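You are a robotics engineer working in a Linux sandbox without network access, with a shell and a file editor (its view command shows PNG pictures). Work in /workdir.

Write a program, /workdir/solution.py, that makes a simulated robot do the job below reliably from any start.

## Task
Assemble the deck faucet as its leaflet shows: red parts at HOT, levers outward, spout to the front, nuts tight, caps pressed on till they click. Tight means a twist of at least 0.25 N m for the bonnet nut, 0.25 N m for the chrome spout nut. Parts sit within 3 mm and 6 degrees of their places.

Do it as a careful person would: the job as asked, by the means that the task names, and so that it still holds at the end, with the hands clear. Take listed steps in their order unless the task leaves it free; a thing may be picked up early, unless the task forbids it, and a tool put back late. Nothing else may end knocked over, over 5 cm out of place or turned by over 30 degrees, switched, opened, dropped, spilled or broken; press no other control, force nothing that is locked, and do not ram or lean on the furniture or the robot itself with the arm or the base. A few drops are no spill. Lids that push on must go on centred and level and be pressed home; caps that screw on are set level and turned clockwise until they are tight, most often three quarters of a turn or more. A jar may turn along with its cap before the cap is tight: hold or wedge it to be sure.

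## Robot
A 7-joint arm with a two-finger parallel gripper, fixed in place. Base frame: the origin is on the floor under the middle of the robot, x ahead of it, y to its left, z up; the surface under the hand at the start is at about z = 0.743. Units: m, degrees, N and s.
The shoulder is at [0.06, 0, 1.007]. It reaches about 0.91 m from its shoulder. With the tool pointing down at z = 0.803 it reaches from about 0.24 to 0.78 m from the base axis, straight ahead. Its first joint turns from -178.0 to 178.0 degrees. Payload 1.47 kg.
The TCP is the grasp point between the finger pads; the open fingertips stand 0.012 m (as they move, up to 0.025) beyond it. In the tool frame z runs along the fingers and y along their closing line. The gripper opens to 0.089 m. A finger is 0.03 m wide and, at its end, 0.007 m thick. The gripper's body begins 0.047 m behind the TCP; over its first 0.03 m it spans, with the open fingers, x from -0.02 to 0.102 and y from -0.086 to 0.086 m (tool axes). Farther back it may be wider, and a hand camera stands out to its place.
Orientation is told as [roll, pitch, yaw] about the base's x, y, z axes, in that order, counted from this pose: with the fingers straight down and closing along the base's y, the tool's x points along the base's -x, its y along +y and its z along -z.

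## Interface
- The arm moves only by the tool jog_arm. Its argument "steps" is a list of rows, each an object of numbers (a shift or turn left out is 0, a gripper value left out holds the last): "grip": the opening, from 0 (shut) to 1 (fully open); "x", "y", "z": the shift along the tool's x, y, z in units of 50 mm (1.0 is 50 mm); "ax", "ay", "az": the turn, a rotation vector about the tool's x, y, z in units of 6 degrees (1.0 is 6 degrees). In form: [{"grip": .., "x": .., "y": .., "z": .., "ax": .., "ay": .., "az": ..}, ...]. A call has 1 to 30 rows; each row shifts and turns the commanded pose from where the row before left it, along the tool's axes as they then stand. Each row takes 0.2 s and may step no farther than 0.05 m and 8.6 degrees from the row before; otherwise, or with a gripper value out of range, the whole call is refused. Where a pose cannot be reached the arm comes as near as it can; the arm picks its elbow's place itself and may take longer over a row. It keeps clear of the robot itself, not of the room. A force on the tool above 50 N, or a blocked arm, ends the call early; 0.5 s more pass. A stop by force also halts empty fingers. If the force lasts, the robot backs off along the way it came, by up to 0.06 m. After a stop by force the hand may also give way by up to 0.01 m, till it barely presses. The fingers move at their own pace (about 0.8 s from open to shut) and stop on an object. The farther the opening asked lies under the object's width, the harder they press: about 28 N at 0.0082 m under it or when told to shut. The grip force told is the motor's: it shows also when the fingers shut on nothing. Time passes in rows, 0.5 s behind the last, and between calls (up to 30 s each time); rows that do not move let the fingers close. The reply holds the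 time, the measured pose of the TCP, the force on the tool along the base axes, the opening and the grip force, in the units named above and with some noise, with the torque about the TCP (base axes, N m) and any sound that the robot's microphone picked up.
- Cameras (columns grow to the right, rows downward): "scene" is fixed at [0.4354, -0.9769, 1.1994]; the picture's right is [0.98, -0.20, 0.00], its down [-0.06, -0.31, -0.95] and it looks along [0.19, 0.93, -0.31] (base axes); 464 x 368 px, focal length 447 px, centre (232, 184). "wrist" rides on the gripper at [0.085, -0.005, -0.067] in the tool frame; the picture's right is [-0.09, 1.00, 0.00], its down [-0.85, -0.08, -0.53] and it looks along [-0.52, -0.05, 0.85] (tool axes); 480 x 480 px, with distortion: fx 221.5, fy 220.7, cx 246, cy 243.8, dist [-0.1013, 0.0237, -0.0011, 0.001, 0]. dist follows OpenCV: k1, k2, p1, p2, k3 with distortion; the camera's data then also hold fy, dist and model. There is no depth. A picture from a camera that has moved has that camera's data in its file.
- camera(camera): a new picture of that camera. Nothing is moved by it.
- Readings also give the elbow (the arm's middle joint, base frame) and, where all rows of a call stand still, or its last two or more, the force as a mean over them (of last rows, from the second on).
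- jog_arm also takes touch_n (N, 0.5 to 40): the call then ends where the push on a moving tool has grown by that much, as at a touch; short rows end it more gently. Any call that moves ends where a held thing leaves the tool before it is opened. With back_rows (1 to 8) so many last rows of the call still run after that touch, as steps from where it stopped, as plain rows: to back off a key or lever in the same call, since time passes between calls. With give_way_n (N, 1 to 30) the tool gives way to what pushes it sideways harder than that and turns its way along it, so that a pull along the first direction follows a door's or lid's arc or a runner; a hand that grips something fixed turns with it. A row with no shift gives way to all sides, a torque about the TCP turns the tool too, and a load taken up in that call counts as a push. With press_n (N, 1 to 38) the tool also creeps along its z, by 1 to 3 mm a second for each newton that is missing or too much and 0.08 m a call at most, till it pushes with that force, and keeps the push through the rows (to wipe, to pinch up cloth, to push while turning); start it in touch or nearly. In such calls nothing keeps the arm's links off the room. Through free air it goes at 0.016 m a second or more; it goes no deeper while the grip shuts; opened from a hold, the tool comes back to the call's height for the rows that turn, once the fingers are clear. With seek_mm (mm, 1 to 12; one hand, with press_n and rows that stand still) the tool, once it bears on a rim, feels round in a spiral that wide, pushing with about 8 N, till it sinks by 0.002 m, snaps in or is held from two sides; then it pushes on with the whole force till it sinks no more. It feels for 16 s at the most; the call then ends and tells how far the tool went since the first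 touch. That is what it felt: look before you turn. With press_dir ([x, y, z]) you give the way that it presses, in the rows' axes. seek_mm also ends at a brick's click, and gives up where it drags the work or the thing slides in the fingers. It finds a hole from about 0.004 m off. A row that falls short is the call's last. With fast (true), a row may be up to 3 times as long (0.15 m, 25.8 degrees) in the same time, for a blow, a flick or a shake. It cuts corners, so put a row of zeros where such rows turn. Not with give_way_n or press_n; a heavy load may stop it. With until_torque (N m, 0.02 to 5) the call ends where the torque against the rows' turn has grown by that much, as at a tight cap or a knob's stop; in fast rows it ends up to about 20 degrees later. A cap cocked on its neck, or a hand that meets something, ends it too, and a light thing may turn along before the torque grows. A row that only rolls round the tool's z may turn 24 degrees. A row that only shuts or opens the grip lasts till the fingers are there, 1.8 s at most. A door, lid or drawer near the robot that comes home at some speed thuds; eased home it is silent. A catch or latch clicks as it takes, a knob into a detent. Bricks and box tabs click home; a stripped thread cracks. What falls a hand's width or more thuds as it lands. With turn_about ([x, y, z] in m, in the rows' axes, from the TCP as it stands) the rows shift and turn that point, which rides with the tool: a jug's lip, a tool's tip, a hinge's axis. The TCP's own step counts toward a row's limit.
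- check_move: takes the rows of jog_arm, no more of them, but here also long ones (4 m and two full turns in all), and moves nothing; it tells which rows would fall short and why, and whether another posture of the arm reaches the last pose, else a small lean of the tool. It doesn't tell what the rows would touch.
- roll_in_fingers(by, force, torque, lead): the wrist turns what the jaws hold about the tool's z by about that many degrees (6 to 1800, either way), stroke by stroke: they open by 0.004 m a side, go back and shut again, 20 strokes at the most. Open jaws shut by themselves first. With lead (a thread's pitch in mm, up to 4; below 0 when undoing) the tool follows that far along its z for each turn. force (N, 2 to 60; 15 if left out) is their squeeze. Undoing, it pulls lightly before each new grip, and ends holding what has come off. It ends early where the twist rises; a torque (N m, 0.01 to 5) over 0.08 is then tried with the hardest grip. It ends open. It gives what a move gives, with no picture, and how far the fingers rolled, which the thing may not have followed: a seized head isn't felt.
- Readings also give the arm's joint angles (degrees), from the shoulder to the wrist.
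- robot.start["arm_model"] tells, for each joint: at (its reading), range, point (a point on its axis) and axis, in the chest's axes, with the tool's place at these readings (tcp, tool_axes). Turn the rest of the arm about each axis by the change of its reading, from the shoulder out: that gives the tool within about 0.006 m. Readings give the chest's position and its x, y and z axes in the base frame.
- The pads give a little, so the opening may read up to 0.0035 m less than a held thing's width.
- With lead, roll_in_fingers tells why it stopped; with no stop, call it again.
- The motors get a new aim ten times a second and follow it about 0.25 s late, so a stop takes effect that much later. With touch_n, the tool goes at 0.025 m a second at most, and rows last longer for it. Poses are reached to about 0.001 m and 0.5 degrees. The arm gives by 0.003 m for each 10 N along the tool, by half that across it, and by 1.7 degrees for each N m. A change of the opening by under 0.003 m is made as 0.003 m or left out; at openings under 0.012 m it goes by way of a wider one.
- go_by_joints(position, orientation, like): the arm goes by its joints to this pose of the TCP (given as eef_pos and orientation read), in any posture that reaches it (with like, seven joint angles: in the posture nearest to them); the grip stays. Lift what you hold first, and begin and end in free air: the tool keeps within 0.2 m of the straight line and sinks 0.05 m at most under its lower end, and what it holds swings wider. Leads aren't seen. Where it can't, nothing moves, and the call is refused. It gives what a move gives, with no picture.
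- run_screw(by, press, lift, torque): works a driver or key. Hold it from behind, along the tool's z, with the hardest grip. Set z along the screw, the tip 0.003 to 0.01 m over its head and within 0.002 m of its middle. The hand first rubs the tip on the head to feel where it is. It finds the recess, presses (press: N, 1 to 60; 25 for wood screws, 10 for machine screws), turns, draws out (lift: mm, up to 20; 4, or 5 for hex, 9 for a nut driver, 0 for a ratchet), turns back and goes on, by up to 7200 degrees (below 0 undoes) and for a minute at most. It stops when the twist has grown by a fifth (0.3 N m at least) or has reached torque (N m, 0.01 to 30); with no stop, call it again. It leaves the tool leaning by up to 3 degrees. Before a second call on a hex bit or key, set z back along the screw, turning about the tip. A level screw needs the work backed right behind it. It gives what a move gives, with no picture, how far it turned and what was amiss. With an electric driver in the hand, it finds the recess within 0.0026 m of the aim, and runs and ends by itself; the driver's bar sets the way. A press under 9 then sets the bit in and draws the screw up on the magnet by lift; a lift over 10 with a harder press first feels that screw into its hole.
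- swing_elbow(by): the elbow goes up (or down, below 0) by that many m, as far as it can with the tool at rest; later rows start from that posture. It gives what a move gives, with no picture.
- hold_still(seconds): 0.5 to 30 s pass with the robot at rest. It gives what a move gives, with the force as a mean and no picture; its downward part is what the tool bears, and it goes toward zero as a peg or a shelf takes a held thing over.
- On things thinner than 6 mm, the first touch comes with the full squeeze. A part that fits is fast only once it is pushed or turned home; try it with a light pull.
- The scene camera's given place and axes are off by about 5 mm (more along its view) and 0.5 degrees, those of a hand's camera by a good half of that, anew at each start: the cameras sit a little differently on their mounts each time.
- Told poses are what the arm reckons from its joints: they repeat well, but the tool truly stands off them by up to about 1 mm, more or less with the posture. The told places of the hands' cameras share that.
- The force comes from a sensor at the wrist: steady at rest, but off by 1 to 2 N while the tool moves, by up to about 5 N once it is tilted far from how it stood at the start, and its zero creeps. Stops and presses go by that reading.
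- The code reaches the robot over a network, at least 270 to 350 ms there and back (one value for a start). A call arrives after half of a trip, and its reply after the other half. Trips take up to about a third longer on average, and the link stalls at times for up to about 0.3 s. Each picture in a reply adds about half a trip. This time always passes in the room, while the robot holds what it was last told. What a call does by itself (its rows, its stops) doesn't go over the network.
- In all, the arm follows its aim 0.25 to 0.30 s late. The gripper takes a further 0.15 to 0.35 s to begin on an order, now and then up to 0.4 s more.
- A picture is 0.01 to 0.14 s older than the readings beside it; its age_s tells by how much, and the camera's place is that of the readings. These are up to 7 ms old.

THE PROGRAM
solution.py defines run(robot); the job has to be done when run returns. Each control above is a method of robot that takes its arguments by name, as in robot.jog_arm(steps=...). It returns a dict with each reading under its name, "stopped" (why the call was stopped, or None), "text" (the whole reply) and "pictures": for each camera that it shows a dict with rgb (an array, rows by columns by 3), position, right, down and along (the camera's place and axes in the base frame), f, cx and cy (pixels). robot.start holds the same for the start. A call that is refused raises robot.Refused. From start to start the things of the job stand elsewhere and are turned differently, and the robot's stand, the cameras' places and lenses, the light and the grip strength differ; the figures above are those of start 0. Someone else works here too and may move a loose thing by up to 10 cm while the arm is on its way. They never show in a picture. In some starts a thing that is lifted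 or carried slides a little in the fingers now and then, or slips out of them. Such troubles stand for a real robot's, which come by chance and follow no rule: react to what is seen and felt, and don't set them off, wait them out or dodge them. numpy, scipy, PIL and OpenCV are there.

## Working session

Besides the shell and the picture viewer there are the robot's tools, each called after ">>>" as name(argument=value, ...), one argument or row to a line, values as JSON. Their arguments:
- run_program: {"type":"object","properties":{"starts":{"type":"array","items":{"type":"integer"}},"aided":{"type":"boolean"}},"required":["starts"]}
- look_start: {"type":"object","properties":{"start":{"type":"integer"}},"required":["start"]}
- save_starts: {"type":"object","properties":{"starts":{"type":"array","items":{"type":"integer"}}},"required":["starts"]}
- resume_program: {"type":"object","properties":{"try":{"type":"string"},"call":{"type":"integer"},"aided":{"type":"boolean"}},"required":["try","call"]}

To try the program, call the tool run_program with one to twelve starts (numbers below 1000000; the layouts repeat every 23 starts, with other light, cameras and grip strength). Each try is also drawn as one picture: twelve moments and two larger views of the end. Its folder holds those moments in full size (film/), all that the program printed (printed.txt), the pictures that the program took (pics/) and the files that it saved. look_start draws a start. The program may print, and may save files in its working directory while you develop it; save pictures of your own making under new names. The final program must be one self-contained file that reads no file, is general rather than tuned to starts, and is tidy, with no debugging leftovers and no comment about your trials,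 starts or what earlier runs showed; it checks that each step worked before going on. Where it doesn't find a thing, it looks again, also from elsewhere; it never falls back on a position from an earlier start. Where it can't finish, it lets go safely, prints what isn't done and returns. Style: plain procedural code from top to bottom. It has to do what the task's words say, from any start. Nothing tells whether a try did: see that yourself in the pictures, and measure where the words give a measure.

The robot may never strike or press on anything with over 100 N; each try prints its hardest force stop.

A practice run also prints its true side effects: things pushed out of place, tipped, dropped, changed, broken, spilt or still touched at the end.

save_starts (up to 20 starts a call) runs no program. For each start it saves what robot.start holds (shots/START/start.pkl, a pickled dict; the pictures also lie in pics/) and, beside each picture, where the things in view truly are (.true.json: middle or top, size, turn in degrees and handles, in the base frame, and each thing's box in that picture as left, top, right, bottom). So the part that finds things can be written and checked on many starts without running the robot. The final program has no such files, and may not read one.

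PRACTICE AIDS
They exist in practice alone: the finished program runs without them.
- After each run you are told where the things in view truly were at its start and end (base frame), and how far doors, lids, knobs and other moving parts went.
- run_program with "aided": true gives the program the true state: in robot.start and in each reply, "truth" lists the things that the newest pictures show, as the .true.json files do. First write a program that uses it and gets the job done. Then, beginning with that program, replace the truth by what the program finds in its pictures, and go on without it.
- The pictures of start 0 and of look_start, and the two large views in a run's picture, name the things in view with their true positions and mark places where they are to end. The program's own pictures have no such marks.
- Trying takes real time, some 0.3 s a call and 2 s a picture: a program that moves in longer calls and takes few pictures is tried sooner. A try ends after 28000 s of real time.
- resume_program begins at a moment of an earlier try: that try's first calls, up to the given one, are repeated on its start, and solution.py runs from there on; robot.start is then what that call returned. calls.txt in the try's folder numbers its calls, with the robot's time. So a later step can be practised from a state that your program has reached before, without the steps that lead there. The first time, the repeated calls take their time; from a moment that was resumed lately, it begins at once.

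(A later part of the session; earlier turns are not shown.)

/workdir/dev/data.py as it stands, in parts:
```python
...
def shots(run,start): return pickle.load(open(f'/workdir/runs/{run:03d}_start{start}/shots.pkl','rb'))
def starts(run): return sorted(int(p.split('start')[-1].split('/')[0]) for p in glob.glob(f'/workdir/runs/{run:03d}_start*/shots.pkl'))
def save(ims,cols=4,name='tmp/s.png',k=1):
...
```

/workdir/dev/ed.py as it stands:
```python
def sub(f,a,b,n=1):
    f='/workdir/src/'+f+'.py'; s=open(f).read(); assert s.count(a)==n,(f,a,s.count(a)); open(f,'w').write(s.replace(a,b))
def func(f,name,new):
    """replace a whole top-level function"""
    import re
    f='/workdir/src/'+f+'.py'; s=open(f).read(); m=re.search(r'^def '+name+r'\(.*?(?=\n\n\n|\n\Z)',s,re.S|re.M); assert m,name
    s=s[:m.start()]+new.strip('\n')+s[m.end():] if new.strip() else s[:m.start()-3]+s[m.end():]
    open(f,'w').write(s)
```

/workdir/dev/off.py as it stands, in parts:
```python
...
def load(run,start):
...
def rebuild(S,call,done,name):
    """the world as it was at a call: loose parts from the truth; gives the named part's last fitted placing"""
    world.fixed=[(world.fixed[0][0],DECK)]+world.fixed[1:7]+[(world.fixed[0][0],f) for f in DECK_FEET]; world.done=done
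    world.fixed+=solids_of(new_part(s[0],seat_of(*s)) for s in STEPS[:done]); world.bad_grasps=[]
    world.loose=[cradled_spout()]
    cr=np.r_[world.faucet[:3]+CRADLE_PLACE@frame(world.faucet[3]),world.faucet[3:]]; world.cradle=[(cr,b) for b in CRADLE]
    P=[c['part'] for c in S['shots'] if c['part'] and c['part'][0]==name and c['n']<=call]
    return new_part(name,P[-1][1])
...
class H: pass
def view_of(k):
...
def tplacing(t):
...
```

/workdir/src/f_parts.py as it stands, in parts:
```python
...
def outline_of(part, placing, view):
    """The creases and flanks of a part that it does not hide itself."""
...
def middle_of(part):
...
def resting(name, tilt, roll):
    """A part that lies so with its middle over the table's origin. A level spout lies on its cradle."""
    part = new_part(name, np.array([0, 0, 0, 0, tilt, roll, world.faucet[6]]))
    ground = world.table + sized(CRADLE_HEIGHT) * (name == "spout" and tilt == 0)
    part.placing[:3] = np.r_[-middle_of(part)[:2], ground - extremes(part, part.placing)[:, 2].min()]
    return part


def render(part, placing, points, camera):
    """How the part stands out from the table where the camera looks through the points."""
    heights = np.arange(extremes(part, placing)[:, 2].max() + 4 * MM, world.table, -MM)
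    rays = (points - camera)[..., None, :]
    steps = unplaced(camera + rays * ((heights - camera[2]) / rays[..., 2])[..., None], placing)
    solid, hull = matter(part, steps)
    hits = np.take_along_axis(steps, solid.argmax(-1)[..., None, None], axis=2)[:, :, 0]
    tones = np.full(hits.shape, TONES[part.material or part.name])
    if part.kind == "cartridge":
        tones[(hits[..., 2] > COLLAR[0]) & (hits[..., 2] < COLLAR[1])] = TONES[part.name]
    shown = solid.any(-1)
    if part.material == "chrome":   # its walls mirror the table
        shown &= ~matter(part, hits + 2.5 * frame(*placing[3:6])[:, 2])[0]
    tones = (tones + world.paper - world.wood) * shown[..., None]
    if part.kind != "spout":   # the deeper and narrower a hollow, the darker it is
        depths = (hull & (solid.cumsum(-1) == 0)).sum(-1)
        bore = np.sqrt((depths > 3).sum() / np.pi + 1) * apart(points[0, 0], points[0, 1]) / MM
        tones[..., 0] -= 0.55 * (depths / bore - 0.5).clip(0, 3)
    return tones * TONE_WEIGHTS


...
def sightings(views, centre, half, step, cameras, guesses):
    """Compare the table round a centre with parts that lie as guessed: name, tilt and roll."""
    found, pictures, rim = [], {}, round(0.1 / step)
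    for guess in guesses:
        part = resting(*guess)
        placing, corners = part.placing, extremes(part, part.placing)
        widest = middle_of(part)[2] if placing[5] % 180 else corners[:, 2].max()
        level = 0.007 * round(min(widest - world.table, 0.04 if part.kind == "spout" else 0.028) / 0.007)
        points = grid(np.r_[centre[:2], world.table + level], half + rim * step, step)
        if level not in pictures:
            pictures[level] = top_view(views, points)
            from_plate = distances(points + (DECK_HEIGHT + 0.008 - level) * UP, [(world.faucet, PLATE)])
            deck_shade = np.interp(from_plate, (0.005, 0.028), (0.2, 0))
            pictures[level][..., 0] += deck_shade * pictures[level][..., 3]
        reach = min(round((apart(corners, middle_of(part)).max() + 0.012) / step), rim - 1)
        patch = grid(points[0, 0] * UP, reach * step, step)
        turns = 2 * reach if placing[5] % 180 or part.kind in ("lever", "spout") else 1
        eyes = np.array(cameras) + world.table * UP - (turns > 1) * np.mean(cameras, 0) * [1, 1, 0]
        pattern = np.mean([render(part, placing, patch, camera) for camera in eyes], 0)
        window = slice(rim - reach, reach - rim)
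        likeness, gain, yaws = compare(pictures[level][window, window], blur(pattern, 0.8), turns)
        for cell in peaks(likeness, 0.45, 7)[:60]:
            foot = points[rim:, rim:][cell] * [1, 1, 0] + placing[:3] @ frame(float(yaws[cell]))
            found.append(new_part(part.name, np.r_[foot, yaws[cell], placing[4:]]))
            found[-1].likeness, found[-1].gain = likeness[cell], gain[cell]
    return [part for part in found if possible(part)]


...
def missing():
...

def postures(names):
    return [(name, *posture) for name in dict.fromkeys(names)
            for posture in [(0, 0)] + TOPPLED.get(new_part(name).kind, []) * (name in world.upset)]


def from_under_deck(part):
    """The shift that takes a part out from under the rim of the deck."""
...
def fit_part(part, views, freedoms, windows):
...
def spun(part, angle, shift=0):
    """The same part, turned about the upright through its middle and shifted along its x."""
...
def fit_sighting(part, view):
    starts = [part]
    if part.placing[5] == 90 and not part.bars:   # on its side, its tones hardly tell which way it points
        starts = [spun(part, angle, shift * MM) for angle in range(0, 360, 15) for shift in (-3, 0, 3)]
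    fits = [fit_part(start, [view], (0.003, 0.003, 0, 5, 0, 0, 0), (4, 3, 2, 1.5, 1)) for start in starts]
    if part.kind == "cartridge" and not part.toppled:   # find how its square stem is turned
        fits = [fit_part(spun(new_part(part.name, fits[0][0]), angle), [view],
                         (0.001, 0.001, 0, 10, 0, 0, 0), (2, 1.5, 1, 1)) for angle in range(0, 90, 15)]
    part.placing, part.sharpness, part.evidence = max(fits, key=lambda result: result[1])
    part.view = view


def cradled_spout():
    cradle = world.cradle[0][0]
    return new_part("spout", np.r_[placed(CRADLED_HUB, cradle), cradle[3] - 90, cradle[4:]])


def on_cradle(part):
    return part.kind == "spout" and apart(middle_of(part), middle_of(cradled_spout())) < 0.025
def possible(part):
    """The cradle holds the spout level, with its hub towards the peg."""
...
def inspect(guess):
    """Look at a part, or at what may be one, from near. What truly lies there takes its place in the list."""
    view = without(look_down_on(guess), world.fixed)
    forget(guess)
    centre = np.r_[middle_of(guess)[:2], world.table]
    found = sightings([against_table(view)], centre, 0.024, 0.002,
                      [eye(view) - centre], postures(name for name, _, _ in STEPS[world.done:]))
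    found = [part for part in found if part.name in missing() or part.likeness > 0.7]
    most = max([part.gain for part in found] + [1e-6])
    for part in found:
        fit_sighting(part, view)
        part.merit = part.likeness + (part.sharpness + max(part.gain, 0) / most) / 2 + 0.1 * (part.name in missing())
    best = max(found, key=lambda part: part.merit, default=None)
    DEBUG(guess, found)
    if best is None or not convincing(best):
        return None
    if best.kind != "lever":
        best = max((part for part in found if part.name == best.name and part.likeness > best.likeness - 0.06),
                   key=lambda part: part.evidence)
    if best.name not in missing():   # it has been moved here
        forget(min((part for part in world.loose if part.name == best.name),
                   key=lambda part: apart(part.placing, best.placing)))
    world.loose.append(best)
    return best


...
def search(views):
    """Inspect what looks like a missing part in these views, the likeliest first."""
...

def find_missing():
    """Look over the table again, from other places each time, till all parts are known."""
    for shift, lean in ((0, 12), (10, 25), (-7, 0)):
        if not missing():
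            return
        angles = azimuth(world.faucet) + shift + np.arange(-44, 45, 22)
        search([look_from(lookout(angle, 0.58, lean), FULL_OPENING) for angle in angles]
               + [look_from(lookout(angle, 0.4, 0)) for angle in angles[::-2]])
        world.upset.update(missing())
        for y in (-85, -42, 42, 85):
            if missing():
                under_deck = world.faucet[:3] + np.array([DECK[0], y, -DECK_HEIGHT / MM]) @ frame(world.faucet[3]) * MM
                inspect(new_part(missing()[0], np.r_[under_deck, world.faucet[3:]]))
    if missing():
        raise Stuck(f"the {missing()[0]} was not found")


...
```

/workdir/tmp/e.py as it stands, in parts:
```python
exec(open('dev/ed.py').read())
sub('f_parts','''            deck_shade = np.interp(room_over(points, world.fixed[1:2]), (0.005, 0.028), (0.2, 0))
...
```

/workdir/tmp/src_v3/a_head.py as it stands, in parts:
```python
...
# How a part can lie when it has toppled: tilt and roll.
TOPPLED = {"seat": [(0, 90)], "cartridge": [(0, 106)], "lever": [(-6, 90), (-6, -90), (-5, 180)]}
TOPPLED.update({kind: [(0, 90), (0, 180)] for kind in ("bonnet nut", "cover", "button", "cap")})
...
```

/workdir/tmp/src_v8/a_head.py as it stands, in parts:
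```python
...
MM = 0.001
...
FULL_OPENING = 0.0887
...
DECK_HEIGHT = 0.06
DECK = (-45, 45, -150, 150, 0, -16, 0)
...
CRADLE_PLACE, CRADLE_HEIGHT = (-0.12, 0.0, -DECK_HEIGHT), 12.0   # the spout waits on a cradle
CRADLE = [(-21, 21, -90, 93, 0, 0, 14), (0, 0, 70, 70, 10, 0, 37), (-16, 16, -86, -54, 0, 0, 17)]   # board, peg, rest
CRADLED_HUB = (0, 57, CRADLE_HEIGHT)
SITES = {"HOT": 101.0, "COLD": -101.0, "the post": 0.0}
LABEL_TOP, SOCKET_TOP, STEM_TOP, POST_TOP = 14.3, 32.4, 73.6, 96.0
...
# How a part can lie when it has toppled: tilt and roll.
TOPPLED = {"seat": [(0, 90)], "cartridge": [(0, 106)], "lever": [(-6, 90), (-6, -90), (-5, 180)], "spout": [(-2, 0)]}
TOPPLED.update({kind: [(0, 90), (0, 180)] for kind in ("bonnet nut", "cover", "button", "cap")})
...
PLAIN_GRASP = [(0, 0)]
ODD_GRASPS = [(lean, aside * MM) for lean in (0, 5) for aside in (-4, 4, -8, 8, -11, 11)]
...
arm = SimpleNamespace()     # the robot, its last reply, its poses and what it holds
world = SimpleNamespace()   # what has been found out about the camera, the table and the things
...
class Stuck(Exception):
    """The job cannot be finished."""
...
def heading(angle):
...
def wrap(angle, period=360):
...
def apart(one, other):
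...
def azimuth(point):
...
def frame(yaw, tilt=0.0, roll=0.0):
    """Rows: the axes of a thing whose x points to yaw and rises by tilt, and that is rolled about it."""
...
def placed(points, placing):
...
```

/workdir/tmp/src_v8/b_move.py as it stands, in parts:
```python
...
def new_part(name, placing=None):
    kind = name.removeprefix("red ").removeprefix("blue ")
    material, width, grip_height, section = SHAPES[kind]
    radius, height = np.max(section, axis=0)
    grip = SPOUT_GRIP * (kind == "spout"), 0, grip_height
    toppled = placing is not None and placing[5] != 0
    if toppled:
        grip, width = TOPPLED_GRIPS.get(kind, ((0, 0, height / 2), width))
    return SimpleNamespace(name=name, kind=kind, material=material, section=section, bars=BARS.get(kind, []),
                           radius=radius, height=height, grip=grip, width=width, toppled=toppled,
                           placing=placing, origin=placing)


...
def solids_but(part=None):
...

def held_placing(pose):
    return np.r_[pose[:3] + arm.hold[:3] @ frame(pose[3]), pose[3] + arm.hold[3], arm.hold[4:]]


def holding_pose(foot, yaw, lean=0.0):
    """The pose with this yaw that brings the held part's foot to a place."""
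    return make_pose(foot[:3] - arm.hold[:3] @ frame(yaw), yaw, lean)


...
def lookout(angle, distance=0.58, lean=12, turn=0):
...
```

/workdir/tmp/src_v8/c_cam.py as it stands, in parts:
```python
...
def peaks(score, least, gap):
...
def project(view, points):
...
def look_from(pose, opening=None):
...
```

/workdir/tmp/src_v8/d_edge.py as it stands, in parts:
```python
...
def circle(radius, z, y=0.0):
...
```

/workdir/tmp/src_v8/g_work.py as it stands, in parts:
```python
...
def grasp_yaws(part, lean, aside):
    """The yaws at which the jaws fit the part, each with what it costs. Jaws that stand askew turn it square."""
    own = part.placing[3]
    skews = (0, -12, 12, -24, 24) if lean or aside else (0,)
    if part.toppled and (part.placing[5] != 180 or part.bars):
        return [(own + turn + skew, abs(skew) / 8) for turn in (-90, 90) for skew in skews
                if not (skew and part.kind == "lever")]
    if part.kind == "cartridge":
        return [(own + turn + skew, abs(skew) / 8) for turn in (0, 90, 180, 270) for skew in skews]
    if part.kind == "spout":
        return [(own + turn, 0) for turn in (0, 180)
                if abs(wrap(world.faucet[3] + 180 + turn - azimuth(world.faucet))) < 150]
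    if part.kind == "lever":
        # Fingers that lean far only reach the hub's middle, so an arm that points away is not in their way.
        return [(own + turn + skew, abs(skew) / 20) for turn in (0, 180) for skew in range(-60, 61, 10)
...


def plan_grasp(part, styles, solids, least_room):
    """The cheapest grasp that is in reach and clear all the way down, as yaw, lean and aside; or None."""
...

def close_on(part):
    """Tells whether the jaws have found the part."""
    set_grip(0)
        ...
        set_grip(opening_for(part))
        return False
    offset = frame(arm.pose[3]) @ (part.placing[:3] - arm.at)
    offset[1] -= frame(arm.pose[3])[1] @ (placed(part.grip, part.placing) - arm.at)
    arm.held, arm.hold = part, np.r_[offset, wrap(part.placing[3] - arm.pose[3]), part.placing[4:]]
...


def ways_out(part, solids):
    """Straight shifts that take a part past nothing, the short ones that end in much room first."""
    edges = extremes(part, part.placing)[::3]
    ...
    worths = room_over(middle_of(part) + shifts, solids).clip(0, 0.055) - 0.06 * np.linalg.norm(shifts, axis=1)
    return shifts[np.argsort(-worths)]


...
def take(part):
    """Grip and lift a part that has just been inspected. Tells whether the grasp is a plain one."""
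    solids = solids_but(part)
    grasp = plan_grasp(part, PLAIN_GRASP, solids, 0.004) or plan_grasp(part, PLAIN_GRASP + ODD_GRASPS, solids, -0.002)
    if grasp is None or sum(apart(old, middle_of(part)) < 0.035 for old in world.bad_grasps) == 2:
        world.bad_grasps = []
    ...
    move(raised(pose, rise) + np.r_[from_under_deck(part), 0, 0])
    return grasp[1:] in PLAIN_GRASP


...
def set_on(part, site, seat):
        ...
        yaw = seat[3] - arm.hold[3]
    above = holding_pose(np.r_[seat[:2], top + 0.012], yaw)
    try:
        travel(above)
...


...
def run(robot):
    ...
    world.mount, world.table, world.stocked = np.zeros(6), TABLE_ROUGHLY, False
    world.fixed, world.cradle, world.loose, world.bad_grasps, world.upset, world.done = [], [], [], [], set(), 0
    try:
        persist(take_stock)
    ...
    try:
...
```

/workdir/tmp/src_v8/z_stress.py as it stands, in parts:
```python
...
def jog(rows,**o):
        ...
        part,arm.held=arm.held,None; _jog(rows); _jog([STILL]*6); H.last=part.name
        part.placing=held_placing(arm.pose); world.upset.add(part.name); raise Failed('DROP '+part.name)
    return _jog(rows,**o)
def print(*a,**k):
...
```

```bash
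cd /workdir && for f in runs/0[3-6]*/log.txt; do s=$(grep 'dbg spout {' $f | awk '{printf "%s ",$NF}'); [ -n "$s" ] && echo -n "$(basename $(dirname $f) | sed 's/_start/:/') $s| "; done; echo; grep -l 'guess spout 0.00.*spout r0 m.... l0.\(48 q0.36\|60 q0.17\)' runs/0[3-6]*/log.txt; python3 - <<'E'
for s,a,b in ((311,505,530),(314,368,388)):
    L=[l.split() for l in open(f'/workdir/runs/065_start{s}/calls.txt') if l[0].isdigit()]
    print(s,' '.join('%s:%s%.1f'%(L[i][0],L[i][3][0],float(L[i][1])-float(L[i-1][1])) for i in range(a,b)))
E
```

```text
030:41 34.1 -0.4 | 030:43 -0.1 | 030:44 -0.4 | 030:48 0.3 | 030:49 -0.4 | 030:50 -0.2 | 031:42 1.9 | 031:53 -0.7 | 031:54 -0.5 | 031:55 38.2 36.6 0.3 | 031:56 -0.8 | 031:57 -0.5 | 031:59 39.1 37.7 -1.4 | 031:60 34.2 8.9 -1.7 | 031:63 -1.0 | 036:65 0.1 | 036:66 -0.7 | 036:67 0.2 | 036:69 -0.3 | 036:70 -0.7 | 036:71 -0.4 | 036:72 -0.9 | 036:73 0.6 | 036:74 -0.6 | 036:75 1.0 | 054:78 10.6 0.0 | 054:79 -0.4 | 055:80 -0.6 | 055:81 40.7 -0.2 | 055:82 -0.2 | 055:85 38.5 -0.3 | 055:87 35.3 34.3 -0.6 | 055:88 -0.2 | 055:89 0.6 | 055:90 -1.0 | 055:91 0.3 | 061:118 0.2 | 061:132 40.3 40.0 -1.0 | 061:133 0.4 | 061:151 39.8 -0.3 | 061:155 -0.5 | 061:159 -0.4 | 061:162 -0.6 | 061:190 40.9 1.3 | 061:199 37.0 36.1 -1.0 | 061:86 0.3 | 062:86 -1.2 | 066:314 -0.9 | 
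runs/048_start77/log.txt
runs/061_start133/log.txt
311 506:c0.3 507:j3.3 508:c0.3 509:j3.2 510:c0.4 511:j3.2 512:c0.3 513:j3.1 514:c0.3 515:j3.6 516:c0.4 517:j3.6 518:c0.3 519:j11.7 520:c0.3 521:j3.1 522:c0.3 523:j2.1 524:j5.9 525:c0.3 526:j3.3 527:c0.3 528:j3.3 529:c0.3 530:j3.3
314 369:c0.3 370:j1.4 371:j2.8 372:j2.3 373:j1.3 374:j4.5 375:j1.2 376:j7.1 377:j2.0 378:j1.5 379:j17.5 380:j1.2 381:j2.0 382:j1.4 383:j9.0 384:j1.4 385:j2.4 386:j1.1 387:j4.4 388:j2.6
```

```bash
cd /workdir && python3 - <<'E'
for s,a,b in ((311,462,500),(314,354,368)):
    L=[l.split() for l in open(f'/workdir/runs/065_start{s}/calls.txt') if l[0].isdigit()]
    print(s,' '.join('%s:%s%.1f'%(L[i][0],L[i][3][0],float(L[i][1])-float(L[i-1][1])) for i in range(a,b)), sum(l[3]=='camera' for l in L[:a]))
E
grep -m1 'guess spout 0.00' runs/061_start133/log.txt | cut -c1-200;  grep 'guess spout 0' runs/061_start133/log.txt | tail -n +2| head -3 | cut -c1-200
python3 - <<'E'
exec(open('/workdir/dev/off.py').read())
# error of the spout's hub over the post, along and across the tube, from the truth
for run in (55,61):
  for s in starts(run):
    S=load(run,s)
    C=[c for c in S['calls'] if c['part'] and c['part'][0]=='spout' and c['tag'].startswith('fit/set_on')]
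    if not C: continue
    c=[c for c in C if c['tag']=='fit/set_on/move'][-1]; last=C[-1]
    d=(np.array(last['r']['eef_pos'])-c['r']['eef_pos'])*1000
    t=[t for t in c['r'].get('truth',[]) if t['name']=='swing spout']
    print(run,s,'shift',(frame(world.faucet[3])@d)[:2].round(1),'F',(frame(world.faucet[3])@(np.array(last['r']['contact_force'])-c['r']['contact_force']))[:2].round(1),'tilt',t and t[0]['tilt'],len(C),end=' | ')
E
```

```text
311 463:c0.3 464:j1.8 465:j5.9 466:c0.3 467:j3.2 468:c0.4 469:j3.3 470:c0.3 471:j3.2 472:c0.4 473:j3.3 474:c0.3 475:j3.0 476:c0.4 477:j3.6 478:c0.3 479:j3.7 480:c0.3 481:j9.4 482:c0.3 483:j4.4 484:c0.3 485:j4.8 486:g2.2 487:j1.3 488:j4.5 489:c0.4 490:j4.8 491:g2.1 492:j1.2 493:j4.2 494:c0.3 495:j4.4 496:g2.0 497:j1.3 498:j4.0 499:c0.3 500:j4.3 82
314 355:c0.4 356:j1.4 357:j2.8 358:j2.3 359:j1.2 360:j3.1 361:j1.2 362:j6.9 363:j1.7 364:j1.9 365:j1.3 366:j4.6 367:c0.3 368:j3.4 75
  guess spout 0.00 [0.534 0.158] -> lever r0 m1.34 l0.54 q0.41 e15 [  17. -110.] | spout r0 m1.17 l0.48 q0.36 e31 [-1. 11.]
  guess spout 0.71 [ 0.263 -0.19 ] -> lever r0 m1.14 l0.51 q0.07 e-22 [-27. -11.] | spout r0 m0.96 l0.54 q0.30 e14 [-19.  25.]
  guess spout 0.64 [0.185 0.364] -> lever r0 m1.20 l0.52 q0.17 e-8 [ -9. -58.] | lever r0 m1.09 l0.52 q0.10 e-17 [ -6. -79.]
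  guess spout 0.63 [0.533 0.17 ] -> spout r0 m1.35 l0.52 q0.45 e48 [ 1. -2.] | spout r0 m0.84 l0.45 q0.20 e-14 [-12.  22.]
55 80 shift [ 0.6 -0.4] F [-0.   0.3] tilt 1 5 | 55 81 shift [-0.3  0.5] F [-0.4 -0.1] tilt 0 6 | 55 82 shift [-0.6 -0.5] F [-1.3 -2.4] tilt 1 5 | 55 85 shift [ 0.6 -0.8] F [ 0.  -0.2] tilt 1 6 | 55 87 shift [-0.2 -0.6] F [-2.7 -0.9] tilt 0 8 | 55 88 shift [ 0.  -0.1] F [0.3 0.1] tilt 1 5 | 55 89 shift [0.9 0.4] F [-0.5  0.1] tilt 1 5 | 55 90 shift [ 0.4 -0.5] F [-1.2  0.6] tilt 1 5 | 55 91 shift [ 0.1 -0.2] F [-0.2 -0.2] tilt 0 5 | 61 86 shift [ 0.3 -0.1] F [0.  0.3] tilt 0 5 | 61 118 shift [0.6 1. ] F [1.8 0.9] tilt 0 5 | 61 132 shift [ 0.5 -0. ] F [-2.8  1.5] tilt 0 8 | 61 133 shift [-0.4 -0.1] F [0.2 0.6] tilt 1 5 | 61 151 shift [ 0.4 -1.4] F [-1.   1.2] tilt 0 6 | 61 155 shift [-0.2  0.3] F [-0.  -0.7] tilt 1 5 | 61 159 shift [ 0.2 -0.5] F [-0.7 -0.6] tilt 1 5 | 61 162 shift [0.3 0.4] F [0.1 0.1] tilt 0 5 | 61 190 shift [-0.7 -0. ] F [ 0.1 -0. ] tilt 1 6 | 61 199 shift [-0.6  0.1] F [-1.8  1.9] tilt 0 8 | 
```

```bash
cd /workdir && python3 - <<'E'
L=[l.split() for l in open(f'/workdir/runs/065_start311/calls.txt') if l[0].isdigit()]
print(' '.join('%s:%s%.1f'%(L[i][0],L[i][3][0],float(L[i][1])-float(L[i-1][1])) for i in range(432,464)))
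C=[int(l[0]) for l in L if l[3]=='camera']; print([(i,c) for i,c in enumerate(C) if 430<c<464 or 518<c<523 or 539<c<560])
E
```

```text
433:j1.9 434:j2.0 435:j2.7 436:c0.4 437:j5.0 438:c0.4 439:j3.0 440:c0.3 441:j1.5 442:j3.7 443:j1.9 444:j1.2 445:j4.8 446:j1.3 447:j4.4 448:j2.1 449:j1.4 450:j3.7 451:j1.3 452:j2.1 453:j1.4 454:j8.6 455:j1.5 456:j2.5 457:j1.3 458:j4.4 459:j2.6 460:j1.9 461:j1.5 462:j2.3 463:c0.3 464:j1.8
[(79, 436), (80, 438), (81, 440), (82, 463), (104, 520), (105, 522), (114, 541), (115, 543), (116, 545)]
```

```bash
cd /workdir && python3 dev/sheet.py runs/065_start311 80,81,82,104,105,114,115,116 4 0,0,480,400 0.75
```

```text
134 pictures
```

View /workdir/tmp/s.png

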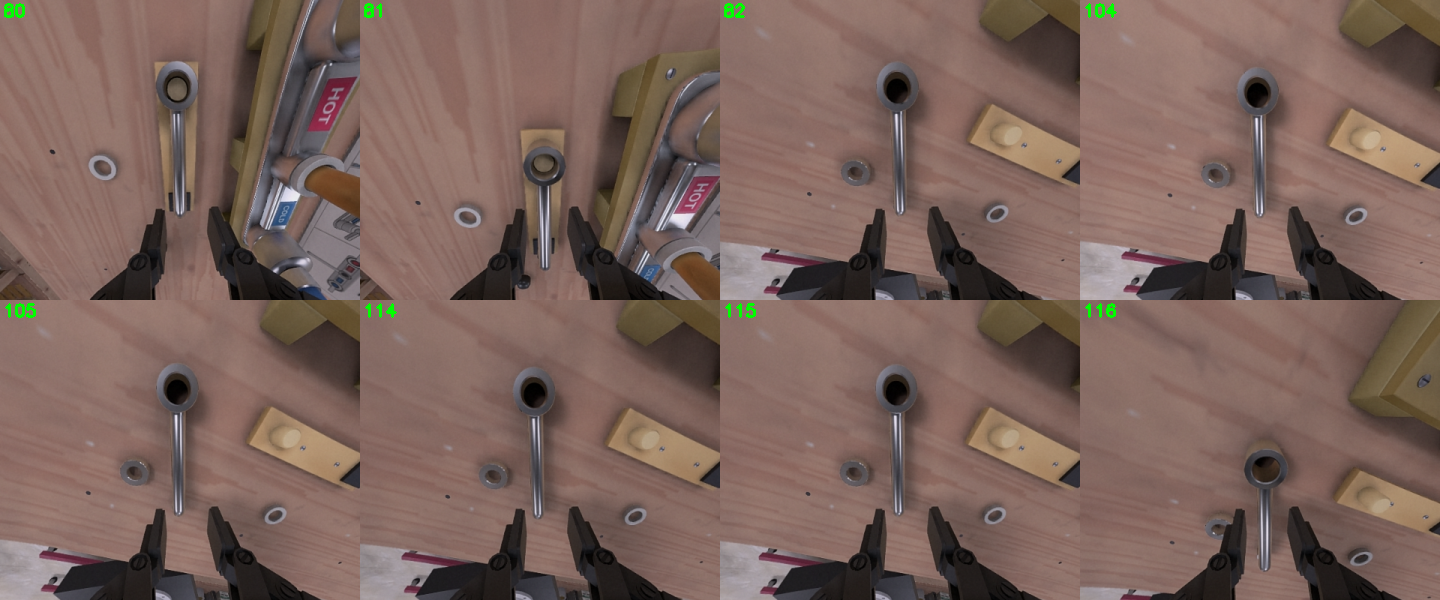

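```bash
cd /workdir && grep 'close_on.*spout \[' runs/054_start78/log.txt | cut -c1-220; grep 'take/travel spout \[' runs/054_start78/log.txt | grep -o 'TRUE.*'; cat > solution.py <<'E'
import numpy as np
def show(tag,r):
    p=np.array(r['eef_pos']); T=[t for t in r.get('truth',[]) if t['name'] in ('swing spout','chrome valve cover') and t['centre'][2]>0.82]
    T=[t for t in T if t['name']=='swing spout'] or T
    t=T and min(T,key=lambda t:np.linalg.norm(p-t['centre']))
    print(tag,r['eef_pos'],r['contact_force'],r['opening'],t and (t['centre'],t['yaw'],t['tilt'],t['foot_top_z']))
def run(robot):
    show('s',robot.start)
    for rem in ({},{"press_n":9},{"press_n":8,"seek_mm":3}):
        if rem: show('p',robot.jog_arm(steps=[{'x':0}]*6,**rem))
        show('f',robot.jog_arm(steps=[{'z':0.05}]*30,touch_n=3.5))
E
```

```text
645 1502.2 fit/fetch/fetch/take/close_on/set_grip spout [0.4967, -0.1798, 0.7963] [0.0, 0.2, -111.2] F [1.5, 0.6, -0.2] Tz -0.01 o 0.0155  TRUE [0.488, -0.203, 0.782] -21.0 tilt 2
TRUE [0.489, -0.204, 0.782] -19.0 tilt 3
```

>>> resume_program(
  try="065_start311",
  call=446,
  aided=true,
)

```text
start 311: the program ran to its end; ended at 1070 s after 5 calls; force stops 0; side effects: faucet spout is still touched; picture: runs/067_start311/film.png
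truly, at the start (base frame, m): rubber valve seat middle [0.551, -0.111, 0.758], turned -127.0 degrees; red valve cartridge middle [0.441, -0.556, 0.778], turned -112.0 degrees; chrome valve cover middle [0.645, -0.172, 0.767], turned -151.0 degrees; faucet lever middle [0.796, -0.136, 0.758], turned -54.0 degrees; white bearing ring middle [0.554, -0.212, 0.754], turned -159.0 degrees; rubber valve seat middle [0.397, -0.529, 0.758], turned -88.0 degrees; blue valve cartridge middle [0.719, -0.118, 0.778], turned -168.0 degrees; chrome valve cover middle [0.412, -0.748, 0.767], turned -103.0 degrees; faucet lever middle [0.246, -0.681, 0.758], turned -4.0 degrees; white bearing ring middle [0.328, -0.302, 0.754], turned -168.0 degrees; swing spout middle [0.432, -0.34, 0.787], turned -31.0 degrees; bonnet nut middle [0.671, -0.3, 0.758], turned -117.0 degrees; red index button middle [0.307, -0.588, 0.756], turned -110.0 degrees; bonnet nut middle [0.368, -0.654, 0.758], turned -96.0 degrees; blue index button middle [0.51, -0.177, 0.756], turned -136.0 degrees; chrome spout nut middle [0.808, -0.3, 0.756], turned -114.0 degrees
truly, at the end (base frame, m): chrome valve cover middle [0.59, -0.312, 0.844], turned -166.0 degrees; faucet lever middle [0.603, -0.289, 0.871], turned 60.0 degrees; white bearing ring middle [0.534, -0.404, 0.84], turned 99.0 degrees; chrome valve cover middle [0.478, -0.496, 0.844], turned -71.0 degrees; faucet lever middle [0.463, -0.519, 0.871], turned -120.0 degrees; white bearing ring middle [0.328, -0.302, 0.754], turned -168.0 degrees; swing spout middle [0.472, -0.368, 0.888], turned -121.0 degrees; red index button middle [0.589, -0.313, 0.887], turned -75.0 degrees; blue index button middle [0.478, -0.496, 0.887], turned -137.0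 degrees; chrome spout nut middle [0.449, -0.094, 0.756], turned -105.0 degrees; black dome cap middle [0.293, -0.487, 0.758], turned -134.0 degrees; faucet leaflet middle [0.7, -0.581, 0.887], turned -121.0 degrees
s [0.4977, -0.3829, 0.9551] [0.0, -1.0, -1.6] 0.0168 ([0.474, -0.369, 0.936], -121.0, 4, [0.906, 0.966])
f [0.4975, -0.3823, 0.9258] [-0.2, -0.4, -2.1] 0.0168 ([0.473, -0.368, 0.907], -121.0, 4, [0.877, 0.937])
p [0.4972, -0.3825, 0.9256] [-4.4, 2.8, 6.6] 0.0168 ([0.473, -0.368, 0.906], -121.0, 4, [0.876, 0.937])
f [0.497, -0.3823, 0.925] [-2.7, 1.3, -0.5] 0.0168 ([0.473, -0.368, 0.906], -121.0, 4, [0.875, 0.937])
p [0.4962, -0.3816, 0.9078] [0.1, -1.2, -1.3] 0.0168 ([0.472, -0.368, 0.889], -121.0, 4, [0.858, 0.92])
f [0.4962, -0.3816, 0.9073] [0.6, -1.4, -1.9] 0.0168 ([0.472, -0.368, 0.888], -121.0, 4, [0.857, 0.919])
```

>>> resume_program(
  try="065_start314",
  call=375,
  aided=true,
)

```text
start 314: the program ran to its end; ended at 898 s after 5 calls; force stops 0; side effects: faucet bell1 is still touched; picture: runs/068_start314/film.png
truly, at the start (base frame, m): rubber valve seat middle [0.532, 0.231, 0.755], turned -102.0 degrees; red valve cartridge middle [0.701, 0.352, 0.774], turned -44.0 degrees; chrome valve cover middle [0.685, 0.203, 0.763], turned -52.0 degrees; faucet lever middle [0.727, 0.395, 0.755], turned -20.0 degrees; white bearing ring middle [0.471, 0.101, 0.751], turned -79.0 degrees; blue valve cartridge middle [0.639, -0.182, 0.774], turned -87.0 degrees; chrome valve cover middle [0.789, -0.301, 0.763], turned -59.0 degrees; faucet lever middle [0.639, -0.403, 0.755], turned 46.0 degrees; white bearing ring middle [0.583, -0.16, 0.751], turned -68.0 degrees; swing spout middle [0.559, -0.004, 0.782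], turned 12.0 degrees; bonnet nut middle [0.585, 0.18, 0.755], turned -92.0 degrees; red index button middle [0.499, -0.152, 0.754], turned -111.0 degrees; bonnet nut middle [0.715, -0.29, 0.755], turned -96.0 degrees; blue index button middle [0.571, 0.314, 0.754], turned -106.0 degrees; chrome spout nut middle [0.638, -0.281, 0.753], turned -103.0 degrees; black dome cap middle [0.825, 0.301, 0.755], turned -86.0 degrees
truly, at the end (base frame, m): red valve cartridge middle [0.661, 0.108, 0.853], turned -83.0 degrees; chrome valve cover middle [0.662, 0.108, 0.838], turned -64.0 degrees; faucet lever middle [0.501, 0.341, 0.755], turned -12.0 degrees; white bearing ring middle [0.471, 0.101, 0.751], turned -79.0 degrees; blue valve cartridge middle [0.686, -0.089, 0.853], turned 96.0 degrees; chrome valve cover middle [0.686, -0.09, 0.838], turned -34.0 degrees; faucet lever middle [0.639, -0.403, 0.755], turned 46.0 degrees; white bearing ring middle [0.583, -0.16, 0.751], turned -68.0 degrees; swing spout middle [0.559, -0.004, 0.782], turned 12.0 degrees; red index button middle [0.499, -0.152, 0.754], turned -111.0 degrees; blue index button middle [0.571, 0.314, 0.754], turned -106.0 degrees; chrome spout nut middle [0.638, -0.281, 0.753], turned -103.0 degrees; black dome cap middle [0.426, 0.244, 0.755], turned -73.0 degrees; faucet leaflet middle [0.922, -0.044, 0.87], turned -81.0 degrees
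s [0.6864, -0.0894, 0.9196] [-0.2, -0.7, 0.9] 0.0458 ([0.687, -0.089, 0.896], -38.0, 0, [0.881, 0.912])
f [0.6865, -0.0893, 0.8616] [-0.6, -0.7, 1.5] 0.0458 ([0.687, -0.089, 0.838], -38.0, 0, [0.823, 0.854])
p [0.6867, -0.0893, 0.8616] [-2.4, -0.7, 9.0] 0.0458 ([0.687, -0.089, 0.838], -38.0, 0, [0.823, 0.854])
f [0.6866, -0.0893, 0.8616] [-0.4, -0.8, 1.3] 0.0458 ([0.687, -0.089, 0.838], -38.0, 0, [0.823, 0.854])
p [0.6852, -0.0903, 0.861] [0.5, 1.8, 7.4] 0.0458 ([0.686, -0.09, 0.838], -35.0, 0, [0.823, 0.854])
f [0.685, -0.0903, 0.861] [-0.7, -0.5, 1.3] 0.0458 ([0.686, -0.09, 0.838], -34.0, 0, [0.823, 0.854])
```

```bash
cd /workdir && cp tmp/final_1.py solution.py; grep 'set_on.*cover \[' runs/066_start314/log.txt | tail -3 | cut -c1-200;  grep 'set_on.*spout \[' runs/055_start81/log.txt | cut -c1-220
```

```text
345 812.5 fit/set_on/move cover [0.6868, -0.0891, 0.9191] [-0.1, 0.1, -172.9] F [-0.3, -0.7, 0.8] Tz 0.01 o 0.0473  TRUE [0.687, -0.089, 0.903] -31.0 tilt 0
346 819.3 fit/set_on/lower_onto/feel_towards cover [0.6868, -0.089, 0.8589] [-0.1, 0.1, -172.9] F [-0.4, -1.1, 0.2] Tz 0.0 o 0.0473  TRUE [0.687, -0.089, 0.843] -31.0 tilt 0
347 821.1 fit/set_on/lower_onto/feel_towards cover [0.6872, -0.089, 0.8549] [-0.1, 0.1, -172.9] F [-0.2, -0.5, 1.5] Tz 0.0 o 0.0473 stopped in row 5: touch TRUE [0.687, -0.089, 0.838] -31.0 tilt 0
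458 1150.7 fit/set_on/travel spout [0.4956, -0.3825, 0.959] [0.0, -0.1, 148.9] F [-0.5, 1.1, -1.5] Tz 0.03 o 0.0168  TRUE [0.473, -0.369, 0.949] -121.0 tilt 0
459 1152.2 fit/set_on/move spout [0.4959, -0.3827, 0.9546] [0.0, -0.1, 148.9] F [-0.3, 1.0, -1.2] Tz 0.02 o 0.0168  TRUE [0.474, -0.369, 0.944] -121.0 tilt 0
460 1157.2 fit/set_on/lower_onto/feel_towards spout [0.4961, -0.3828, 0.9201] [0.0, -0.1, 148.9] F [-0.5, 1.4, -1.3] Tz 0.03 o 0.0168 stopped in row 20: touch TRUE [0.474, -0.369, 0.91] -121.0 tilt 0
461 1159.5 fit/set_on/lower_onto spout [0.4959, -0.3826, 0.9151] [0.0, -0.1, 148.9] F [-1.2, 1.9, -1.4] Tz 0.04 o 0.0168  TRUE [0.474, -0.369, 0.905] -121.0 tilt 0
462 1164.9 fit/set_on/lower_onto/feel_towards spout [0.4959, -0.3821, 0.8792] [0.0, -0.1, 148.4] F [-0.7, 1.1, -0.6] Tz 0.03 o 0.0168 stopped in row 21: touch TRUE [0.474, -0.368, 0.869] -122.0 tilt 0
463 1166.4 fit/set_on spout [0.4959, -0.3821, 0.8793] [0.0, -0.1, 148.4] F [-0.7, 1.1, -1.1] Tz 0.03 o 0.0168  TRUE [0.474, -0.368, 0.869] -122.0 tilt 0
```

```bash
cd /workdir && cp -r src tmp/src_v9 && python3 - <<'E'
exec(open('dev/ed.py').read())
# --- the spout off its peg
sub('a_head','''CRADLED_HUB = (0, 57, CRADLE_HEIGHT)
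''','''PEG = (0, 68, CRADLE_HEIGHT)
SPOUT_SAG = -2   # its tilt when it is off the peg
''')
sub('a_head','''TOPPLED = {"seat": [(0, 90)], "cartridge": [(0, 106)], "lever": [(-6, 90), (-6, -90), (-5, 180)], "spout": [(-2, 0)]}''',
'''TOPPLED = {"seat": [(0, 90)], "cartridge": [(0, 106)], "lever": [(-6, 90), (-6, -90), (-5, 180)]}''')
sub('f_parts','''    if part.kind != "spout":   # the deeper and narrower a hollow, the darker it is
''','''    if part.kind != "spout" or placing[4]:   # the deeper and narrower an empty hollow, the darker it is
''')
sub('f_parts','A level spout lies on its cradle.','A level spout stands on its peg.')
sub('f_parts','''        for cell in peaks(likeness, 0.45, 7)[:60]:''','''        for cell in peaks(likeness, 0.3 if part.kind == "spout" else 0.45, 7)[:60]:''')
sub('f_parts','''    return [part for part in found if possible(part)]
''','''    return [part for part in found if part.kind != "spout" or settle(part)]
''')
func('f_parts','postures','''
def postures(names):
    return [(name, *posture) for name in dict.fromkeys(names)
            for posture in [(0, 0)] + [(SPOUT_SAG, 0)] * (name == "spout")
            + TOPPLED.get(new_part(name).kind, []) * (name in world.upset)]
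''')
func('f_parts','cradled_spout','''
def cradled_spout():
    """Where to look for the spout: on its peg or just beside it."""
    cradle = world.cradle[0][0]
    return spun(new_part("spout", np.r_[placed(PEG, cradle), cradle[3] - 90, cradle[4:]]), 0, 0.013)
''')
func('f_parts','possible','''
def settle(spout):
    """Rest the spout on the peg, the board or the table, whichever is under it. Tells whether it can lie so."""
    peg = placed(PEG, world.cradle[0][0])
    spout.placing[2] = peg[2] if on_cradle(spout) else resting("spout", SPOUT_SAG, 0).placing[2]
    spout.placing[4] = SPOUT_SAG * (apart(spout.placing, peg) > 0.016)
    return not on_cradle(spout) or apart(spout.placing, peg) < 0.06
''')
sub('f_parts','''        part.merit = part.likeness + (part.sharpness + max(part.gain, 0) / most) / 2 + 0.1 * (part.name in missing())
''','''        part.merit = part.likeness + (part.sharpness + max(part.gain, 0) / most) / 2
        part.merit += 0.1 * (part.name in missing()) + 0.4 * on_cradle(part)
''')
sub('f_parts','''    if best.kind != "lever":
        best = max((part for part in found if part.name == best.name and part.likeness > best.likeness - 0.06),
                   key=lambda part: part.evidence)
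''','''    if best.kind != "lever":
        best = max((part for part in found if part.name == best.name and part.likeness > best.likeness - 0.06),
                   key=lambda part: part.evidence)
''')
# --- parts that are not needed yet may stay unfound
func('f_parts','find_missing','''
def find_missing(needed=None):
    """Look over the table again, from other places each time. What was sought in vain waits till it is needed."""
    for shift, lean in ((0, 12), (10, 25), (-7, 0)):
        if set(missing()) <= world.unfound - {needed}:
            break
        angles = azimuth(world.faucet) + shift + np.arange(-44, 45, 22)
        search([look_from(lookout(angle, 0.58, lean), FULL_OPENING) for angle in angles]
               + [look_from(lookout(angle, 0.4, 0)) for angle in angles[::-2]])
        if "spout" in missing():
            inspect(cradled_spout())
        world.upset.update(missing())
        for y in (-85, -42, 42, 85):
            if missing():
                under_deck = world.faucet[:3] + np.array([DECK[0], y, -DECK_HEIGHT / MM]) @ frame(world.faucet[3]) * MM
                inspect(new_part(missing()[0], np.r_[under_deck, world.faucet[3:]]))
    world.unfound = set(missing())
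    if needed and all(part.name != needed for part in world.loose):
        raise Stuck(f"the {needed} was not found")
''')
sub('g_work','''        find_missing()
        part = min(''','''        find_missing(name)
        part = min(''')
sub('g_work','''    world.fixed, world.cradle, world.loose, world.bad_grasps, world.upset, world.done = [], [], [], [], set(), 0
''','''    world.fixed, world.cradle, world.loose, world.bad_grasps = [], [], [], []
    world.upset, world.unfound, world.done = set(), set(), 0
''')
# --- the hold rides with the lean; a sagging spout is levelled
func('b_move','held_placing','''
def held_placing(pose):
    return np.r_[pose[:3] + arm.hold[:3] @ frame(*pose[3:]), pose[3] + arm.hold[3], arm.hold[4:]]
''')
sub('b_move','''arm.hold[:3] @ frame(yaw), yaw, lean)''','''arm.hold[:3] @ frame(yaw, lean), yaw, lean)''')
sub('g_work','''    offset = frame(arm.pose[3]) @ (part.placing[:3] - arm.at)
''','''    offset = frame(*arm.pose[3:]) @ (part.placing[:3] - arm.at)
''')
sub('g_work','''    above = holding_pose(np.r_[seat[:2], top + 0.012], yaw)
''','''    levelling = -arm.hold[4] * heading(arm.hold[3])[0]
    above = holding_pose(np.r_[seat[:2], top + 0.012], yaw, levelling)
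''')
# --- crosswise grip
sub('b_move','''                           placing=placing, origin=placing)''','''                           crosswise=False, placing=placing, origin=placing)''')
sub('g_work','''        return [(own + turn + skew, abs(skew) / 8) for turn in (-90, 90) for skew in skews
                if not (skew and part.kind == "lever")]
''','''        return [(own + turn + 90 * part.crosswise + skew, abs(skew) / 8) for turn in (-90, 90) for skew in skews
                if not (skew and part.width > 50)]
''')
sub('g_work','''def close_on(part):''','''def choose_grasp(part):
    """A plain grasp, else an odd one, else one across the other sides of a toppled part."""
    solids = solids_but(part)
    grasp = plan_grasp(part, PLAIN_GRASP, solids, 0.004) or plan_grasp(part, PLAIN_GRASP + ODD_GRASPS, solids, -0.002)
    if grasp is None and part.toppled:
        part.crosswise, part.grip = True, (0, 0, part.height / 2)
        part.width = 2 * part.radius if part.placing[5] == 180 else part.height
        grasp = plan_grasp(part, PLAIN_GRASP + ODD_GRASPS, solids, 0.002)
    return grasp


def close_on(part):''')
sub('g_work','''    solids = solids_but(part)
    grasp = plan_grasp(part, PLAIN_GRASP, solids, 0.004) or plan_grasp(part, PLAIN_GRASP + ODD_GRASPS, solids, -0.002)
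    if grasp is None or sum''','''    grasp = choose_grasp(part)
    if grasp is None or sum''')
sub('g_work','''    return grasp[1:] in PLAIN_GRASP
''','''    return grasp[1:] in PLAIN_GRASP and not part.crosswise
''')
sub('g_work','''    """Straight shifts that take a part past nothing, the short ones that end in much room first."""''','''    """Straight shifts that take a part past nothing, the short ones that end in much room and in reach first."""''')
sub('g_work','''    return shifts[np.argsort(-worths)]
''','''    worths -= (apart(middle_of(part) + shifts, arm.shoulder) - 0.68).clip(0)
    return shifts[np.argsort(-worths)]
''')
E
cat > dev/spouts.py <<'E'
"""the first look at the spout in stored runs, inspected again"""
exec(open('/workdir/dev/off.py').read())
import re,os
def DEBUG(guess,found): H.found=found
for p in sorted(glob.glob('/workdir/runs/*/shots.pkl')):
    run,s=map(int,re.search(r'(\d+)_start(\d+)',p).groups())
    if run<int(sys.argv[1]): continue
    S=load(run,s)
    K=[k for k in S['shots'] if k['tag']=='take_stock/inspect/look_down_on/look_from' and k['part'][0]=='spout']
    if not K or len(world.faucet)!=7 or not hasattr(world,'clutter'): continue
    k=K[0]; rebuild(S,k['n'],0,'spout'); world.loose=[]; world.upset=set()
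    def look_down_on(part): return view_of(k)
    b=inspect(cradled_spout()); t=[t for t in k['truth'] if t['name']=='swing spout'][0]; q=tplacing(t)
    print(run,s,'L%d'%(s%23),len(H.found),None if b is None else '%s l%.2f q%.2f t%d/%d %s %d'%(b.name[:2],b.likeness,b.sharpness,b.placing[4],t['tilt'],((b.placing-q)[:2]*1000).round(),wrap(b.placing[3]-q[3])),end=' | ',flush=True)
E
time python3 dev/spouts.py 36
```

```text
39 76 L7 12 sp l0.74 q0.49 t0/0 [0. 1.] 0 | 39 77 L8 9 sp l0.69 q0.46 t0/0 [-0.  1.] 0 | 43 76 L7 15 sp l0.74 q0.49 t0/0 [-1.  1.] 0 | 44 77 L8 8 sp l0.70 q0.48 t0/0 [-0.  0.] 0 | 45 45 L22 8 sp l0.70 q0.51 t0/0 [-0.  0.] 0 | 46 77 L8 8 sp l0.71 q0.47 t0/0 [-0.  0.] 0 | 47 45 L22 8 sp l0.69 q0.54 t0/0 [-0.  0.] 0 | 48 77 L8 26 None | 49 60 L14 17 sp l0.79 q0.49 t0/0 [0. 1.] 0 | 50 68 L22 9 sp l0.66 q0.46 t0/0 [-0.  1.] 0 | 51 52 L6 13 sp l0.76 q0.39 t0/0 [0. 1.] 0 | 52 45 L22 8 sp l0.69 q0.54 t0/0 [-0.  0.] 0 | 53 77 L8 9 sp l0.71 q0.41 t0/0 [-0.  1.] 0 | 54 78 L9 17 sp l0.77 q0.59 t-2/3 [1. 1.] -2 | 54 79 L10 14 sp l0.79 q0.48 t0/0 [-0.  0.] 0 | 55 80 L11 13 sp l0.78 q0.49 t0/0 [-1.  0.] 0 | 55 81 L12 13 sp l0.77 q0.56 t0/0 [ 1. -1.] 0 | 55 82 L13 7 sp l0.66 q0.46 t0/0 [-1.  0.] 0 | 55 85 L16 20 sp l0.81 q0.46 t0/0 [ 1. -0.] 0 | 55 86 L17 5 sp l0.70 q0.39 t0/0 [-2. 12.] 0 | 55 87 L18 12 sp l0.70 q0.48 t0/0 [1. 2.] 0 | 55 88 L19 18 sp l0.77 q0.41 t0/0 [ 1. -0.] -1 | 55 89 L20 7 sp l0.72 q0.52 t0/0 [-1.  0.] 0 | 55 90 L21 15 sp l0.69 q0.51 t0/0 [-0.  0.] 0 | 55 91 L22 17 sp l0.80 q0.46 t0/0 [0. 0.] 0 | 61 118 L3 8 sp l0.75 q0.32 t0/0 [-1. 11.] 1 | 61 132 L17 13 sp l0.71 q0.34 t0/0 [1. 1.] 1 | 61 133 L18 6 sp l0.49 q0.39 t0/0 [0. 0.] 0 | 61 151 L13 6 sp l0.72 q0.42 t0/0 [-1.  0.] 0 | 61 155 L17 12 sp l0.77 q0.38 t0/0 [1. 1.] 1 | 61 159 L21 19 None | 61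 162 L1 9 sp l0.64 q0.46 t0/0 [1. 1.] 0 | 61 190 L6 16 sp l0.73 q0.43 t0/0 [-0.  1.] 0 | 61 199 L15 13 sp l0.74 q0.53 t0/0 [0. 1.] 0 | 61 86 L17 5 sp l0.70 q0.32 t0/0 [-3.  6.] 2 | 66 308 L9 13 sp l0.71 q0.33 t-2/3 [1. 3.] -1 | 66 311 L12 8 sp l0.72 q0.51 t0/0 [ 1. -0.] 0 | 66 314 L15 15 sp l0.78 q0.59 t0/0 [-0.  0.] 0 | 
real	0m56.251s
user	0m49.142s
sys	0m3.016s
```

```bash
cd /workdir && python3 - <<'E'
exec(open('dev/ed.py').read())
sub('f_parts','''    fits = [fit_part(start, [view], (0.003''','''    if part.kind == "spout":
        starts = [spun(part, angle, shift * MM) for angle in (-3, 0, 3) for shift in (-10, -5, 0, 5, 10)]
    fits = [fit_part(start, [view], (0.003''')
sub('f_parts','''    found = [part for part in found if part.name in missing() or part.likeness > 0.7]
''','''    found = [part for part in found if part.likeness > (0.45 if part.name in missing() else 0.7) or on_cradle(part)]
''')
E
time python3 dev/spouts.py 54
```

```text
54 78 L9 15 sp l0.77 q0.60 t-2/3 [1. 1.] -2 | 54 79 L10 14 sp l0.77 q0.48 t0/0 [-0.  0.] 0 | 55 80 L11 11 sp l0.74 q0.50 t0/0 [-1.  0.] 0 | 55 81 L12 12 sp l0.76 q0.56 t0/0 [ 1. -1.] 0 | 55 82 L13 7 sp l0.63 q0.47 t0/0 [-1.  0.] 0 | 55 85 L16 17 sp l0.78 q0.47 t0/0 [ 1. -0.] 0 | 55 86 L17 5 sp l0.70 q0.45 t0/0 [-1. 18.] 0 | 55 87 L18 12 sp l0.68 q0.49 t0/0 [1. 2.] 0 | 55 88 L19 16 sp l0.77 q0.41 t0/0 [ 1. -0.] -1 | 55 89 L20 7 sp l0.72 q0.55 t0/0 [-1.  0.] 0 | 55 90 L21 14 sp l0.69 q0.53 t0/0 [-1.  0.] 0 | 55 91 L22 15 sp l0.75 q0.47 t0/0 [0. 0.] 0 | 61 118 L3 6 sp l0.75 q0.49 t0/0 [ 1. 10.] 0 | 61 132 L17 13 sp l0.69 q0.46 t0/0 [1. 1.] 0 | 61 133 L18 6 sp l0.49 q0.39 t0/0 [0. 0.] 0 | 61 151 L13 6 sp l0.72 q0.43 t0/0 [-1.  1.] 0 | 61 155 L17 12 sp l0.73 q0.39 t0/0 [1. 2.] 0 | 61 159 L21 17 sp l0.71 q0.42 t0/0 [0. 0.] 0 | 61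 162 L1 7 sp l0.64 q0.48 t0/0 [1. 1.] 0 | 61 190 L6 16 sp l0.74 q0.53 t0/0 [-3. 12.] 0 | 61 199 L15 10 sp l0.74 q0.53 t0/0 [0. 1.] 0 | 61 86 L17 5 sp l0.70 q0.46 t0/0 [-0. 15.] 0 | 66 308 L9 11 sp l0.71 q0.58 t-2/3 [1. 1.] 0 | 66 311 L12 8 sp l0.72 q0.52 t0/0 [ 1. -0.] 0 | 66 314 L15 15 sp l0.79 q0.61 t0/0 [-0.  0.] 0 | 
real	0m46.466s
user	0m45.011s
sys	0m1.124s
```

```bash
cd /workdir && cat > tmp/v.py <<'E'
exec(open('/workdir/dev/off.py').read()); exec(open('dev/closeset.py').read())
ims=[]
for run,s in ((61,86),(61,118),(61,190)):
    S=load(run,s); k=[k for k in S['shots'] if k['tag']=='take_stock/inspect/look_down_on/look_from' and k['part'][0]=='spout'][0]
    rebuild(S,k['n'],0,'spout'); world.loose=[]; world.upset=set(); v=view_of(k)
    def look_down_on(part): return v
    b=inspect(cradled_spout()); im=v.rgb.copy()
    for x,y in project(v,placed(outline_of(b,b.placing,v)[:,0],b.placing)): cv2.circle(im,(int(round(x)),int(round(y))),0,(0,255,0),1)
    ims.append(im[:300,140:360]); print(v.focal,v.centre)
save(ims,3,k=1.7)
E
python3 tmp/v.py
```

```text
[298.6 298. ] [247.8 243.3]
[242.3 241.2] [241.1 241.1]
[253.1 253. ] [231.2 233. ]
```

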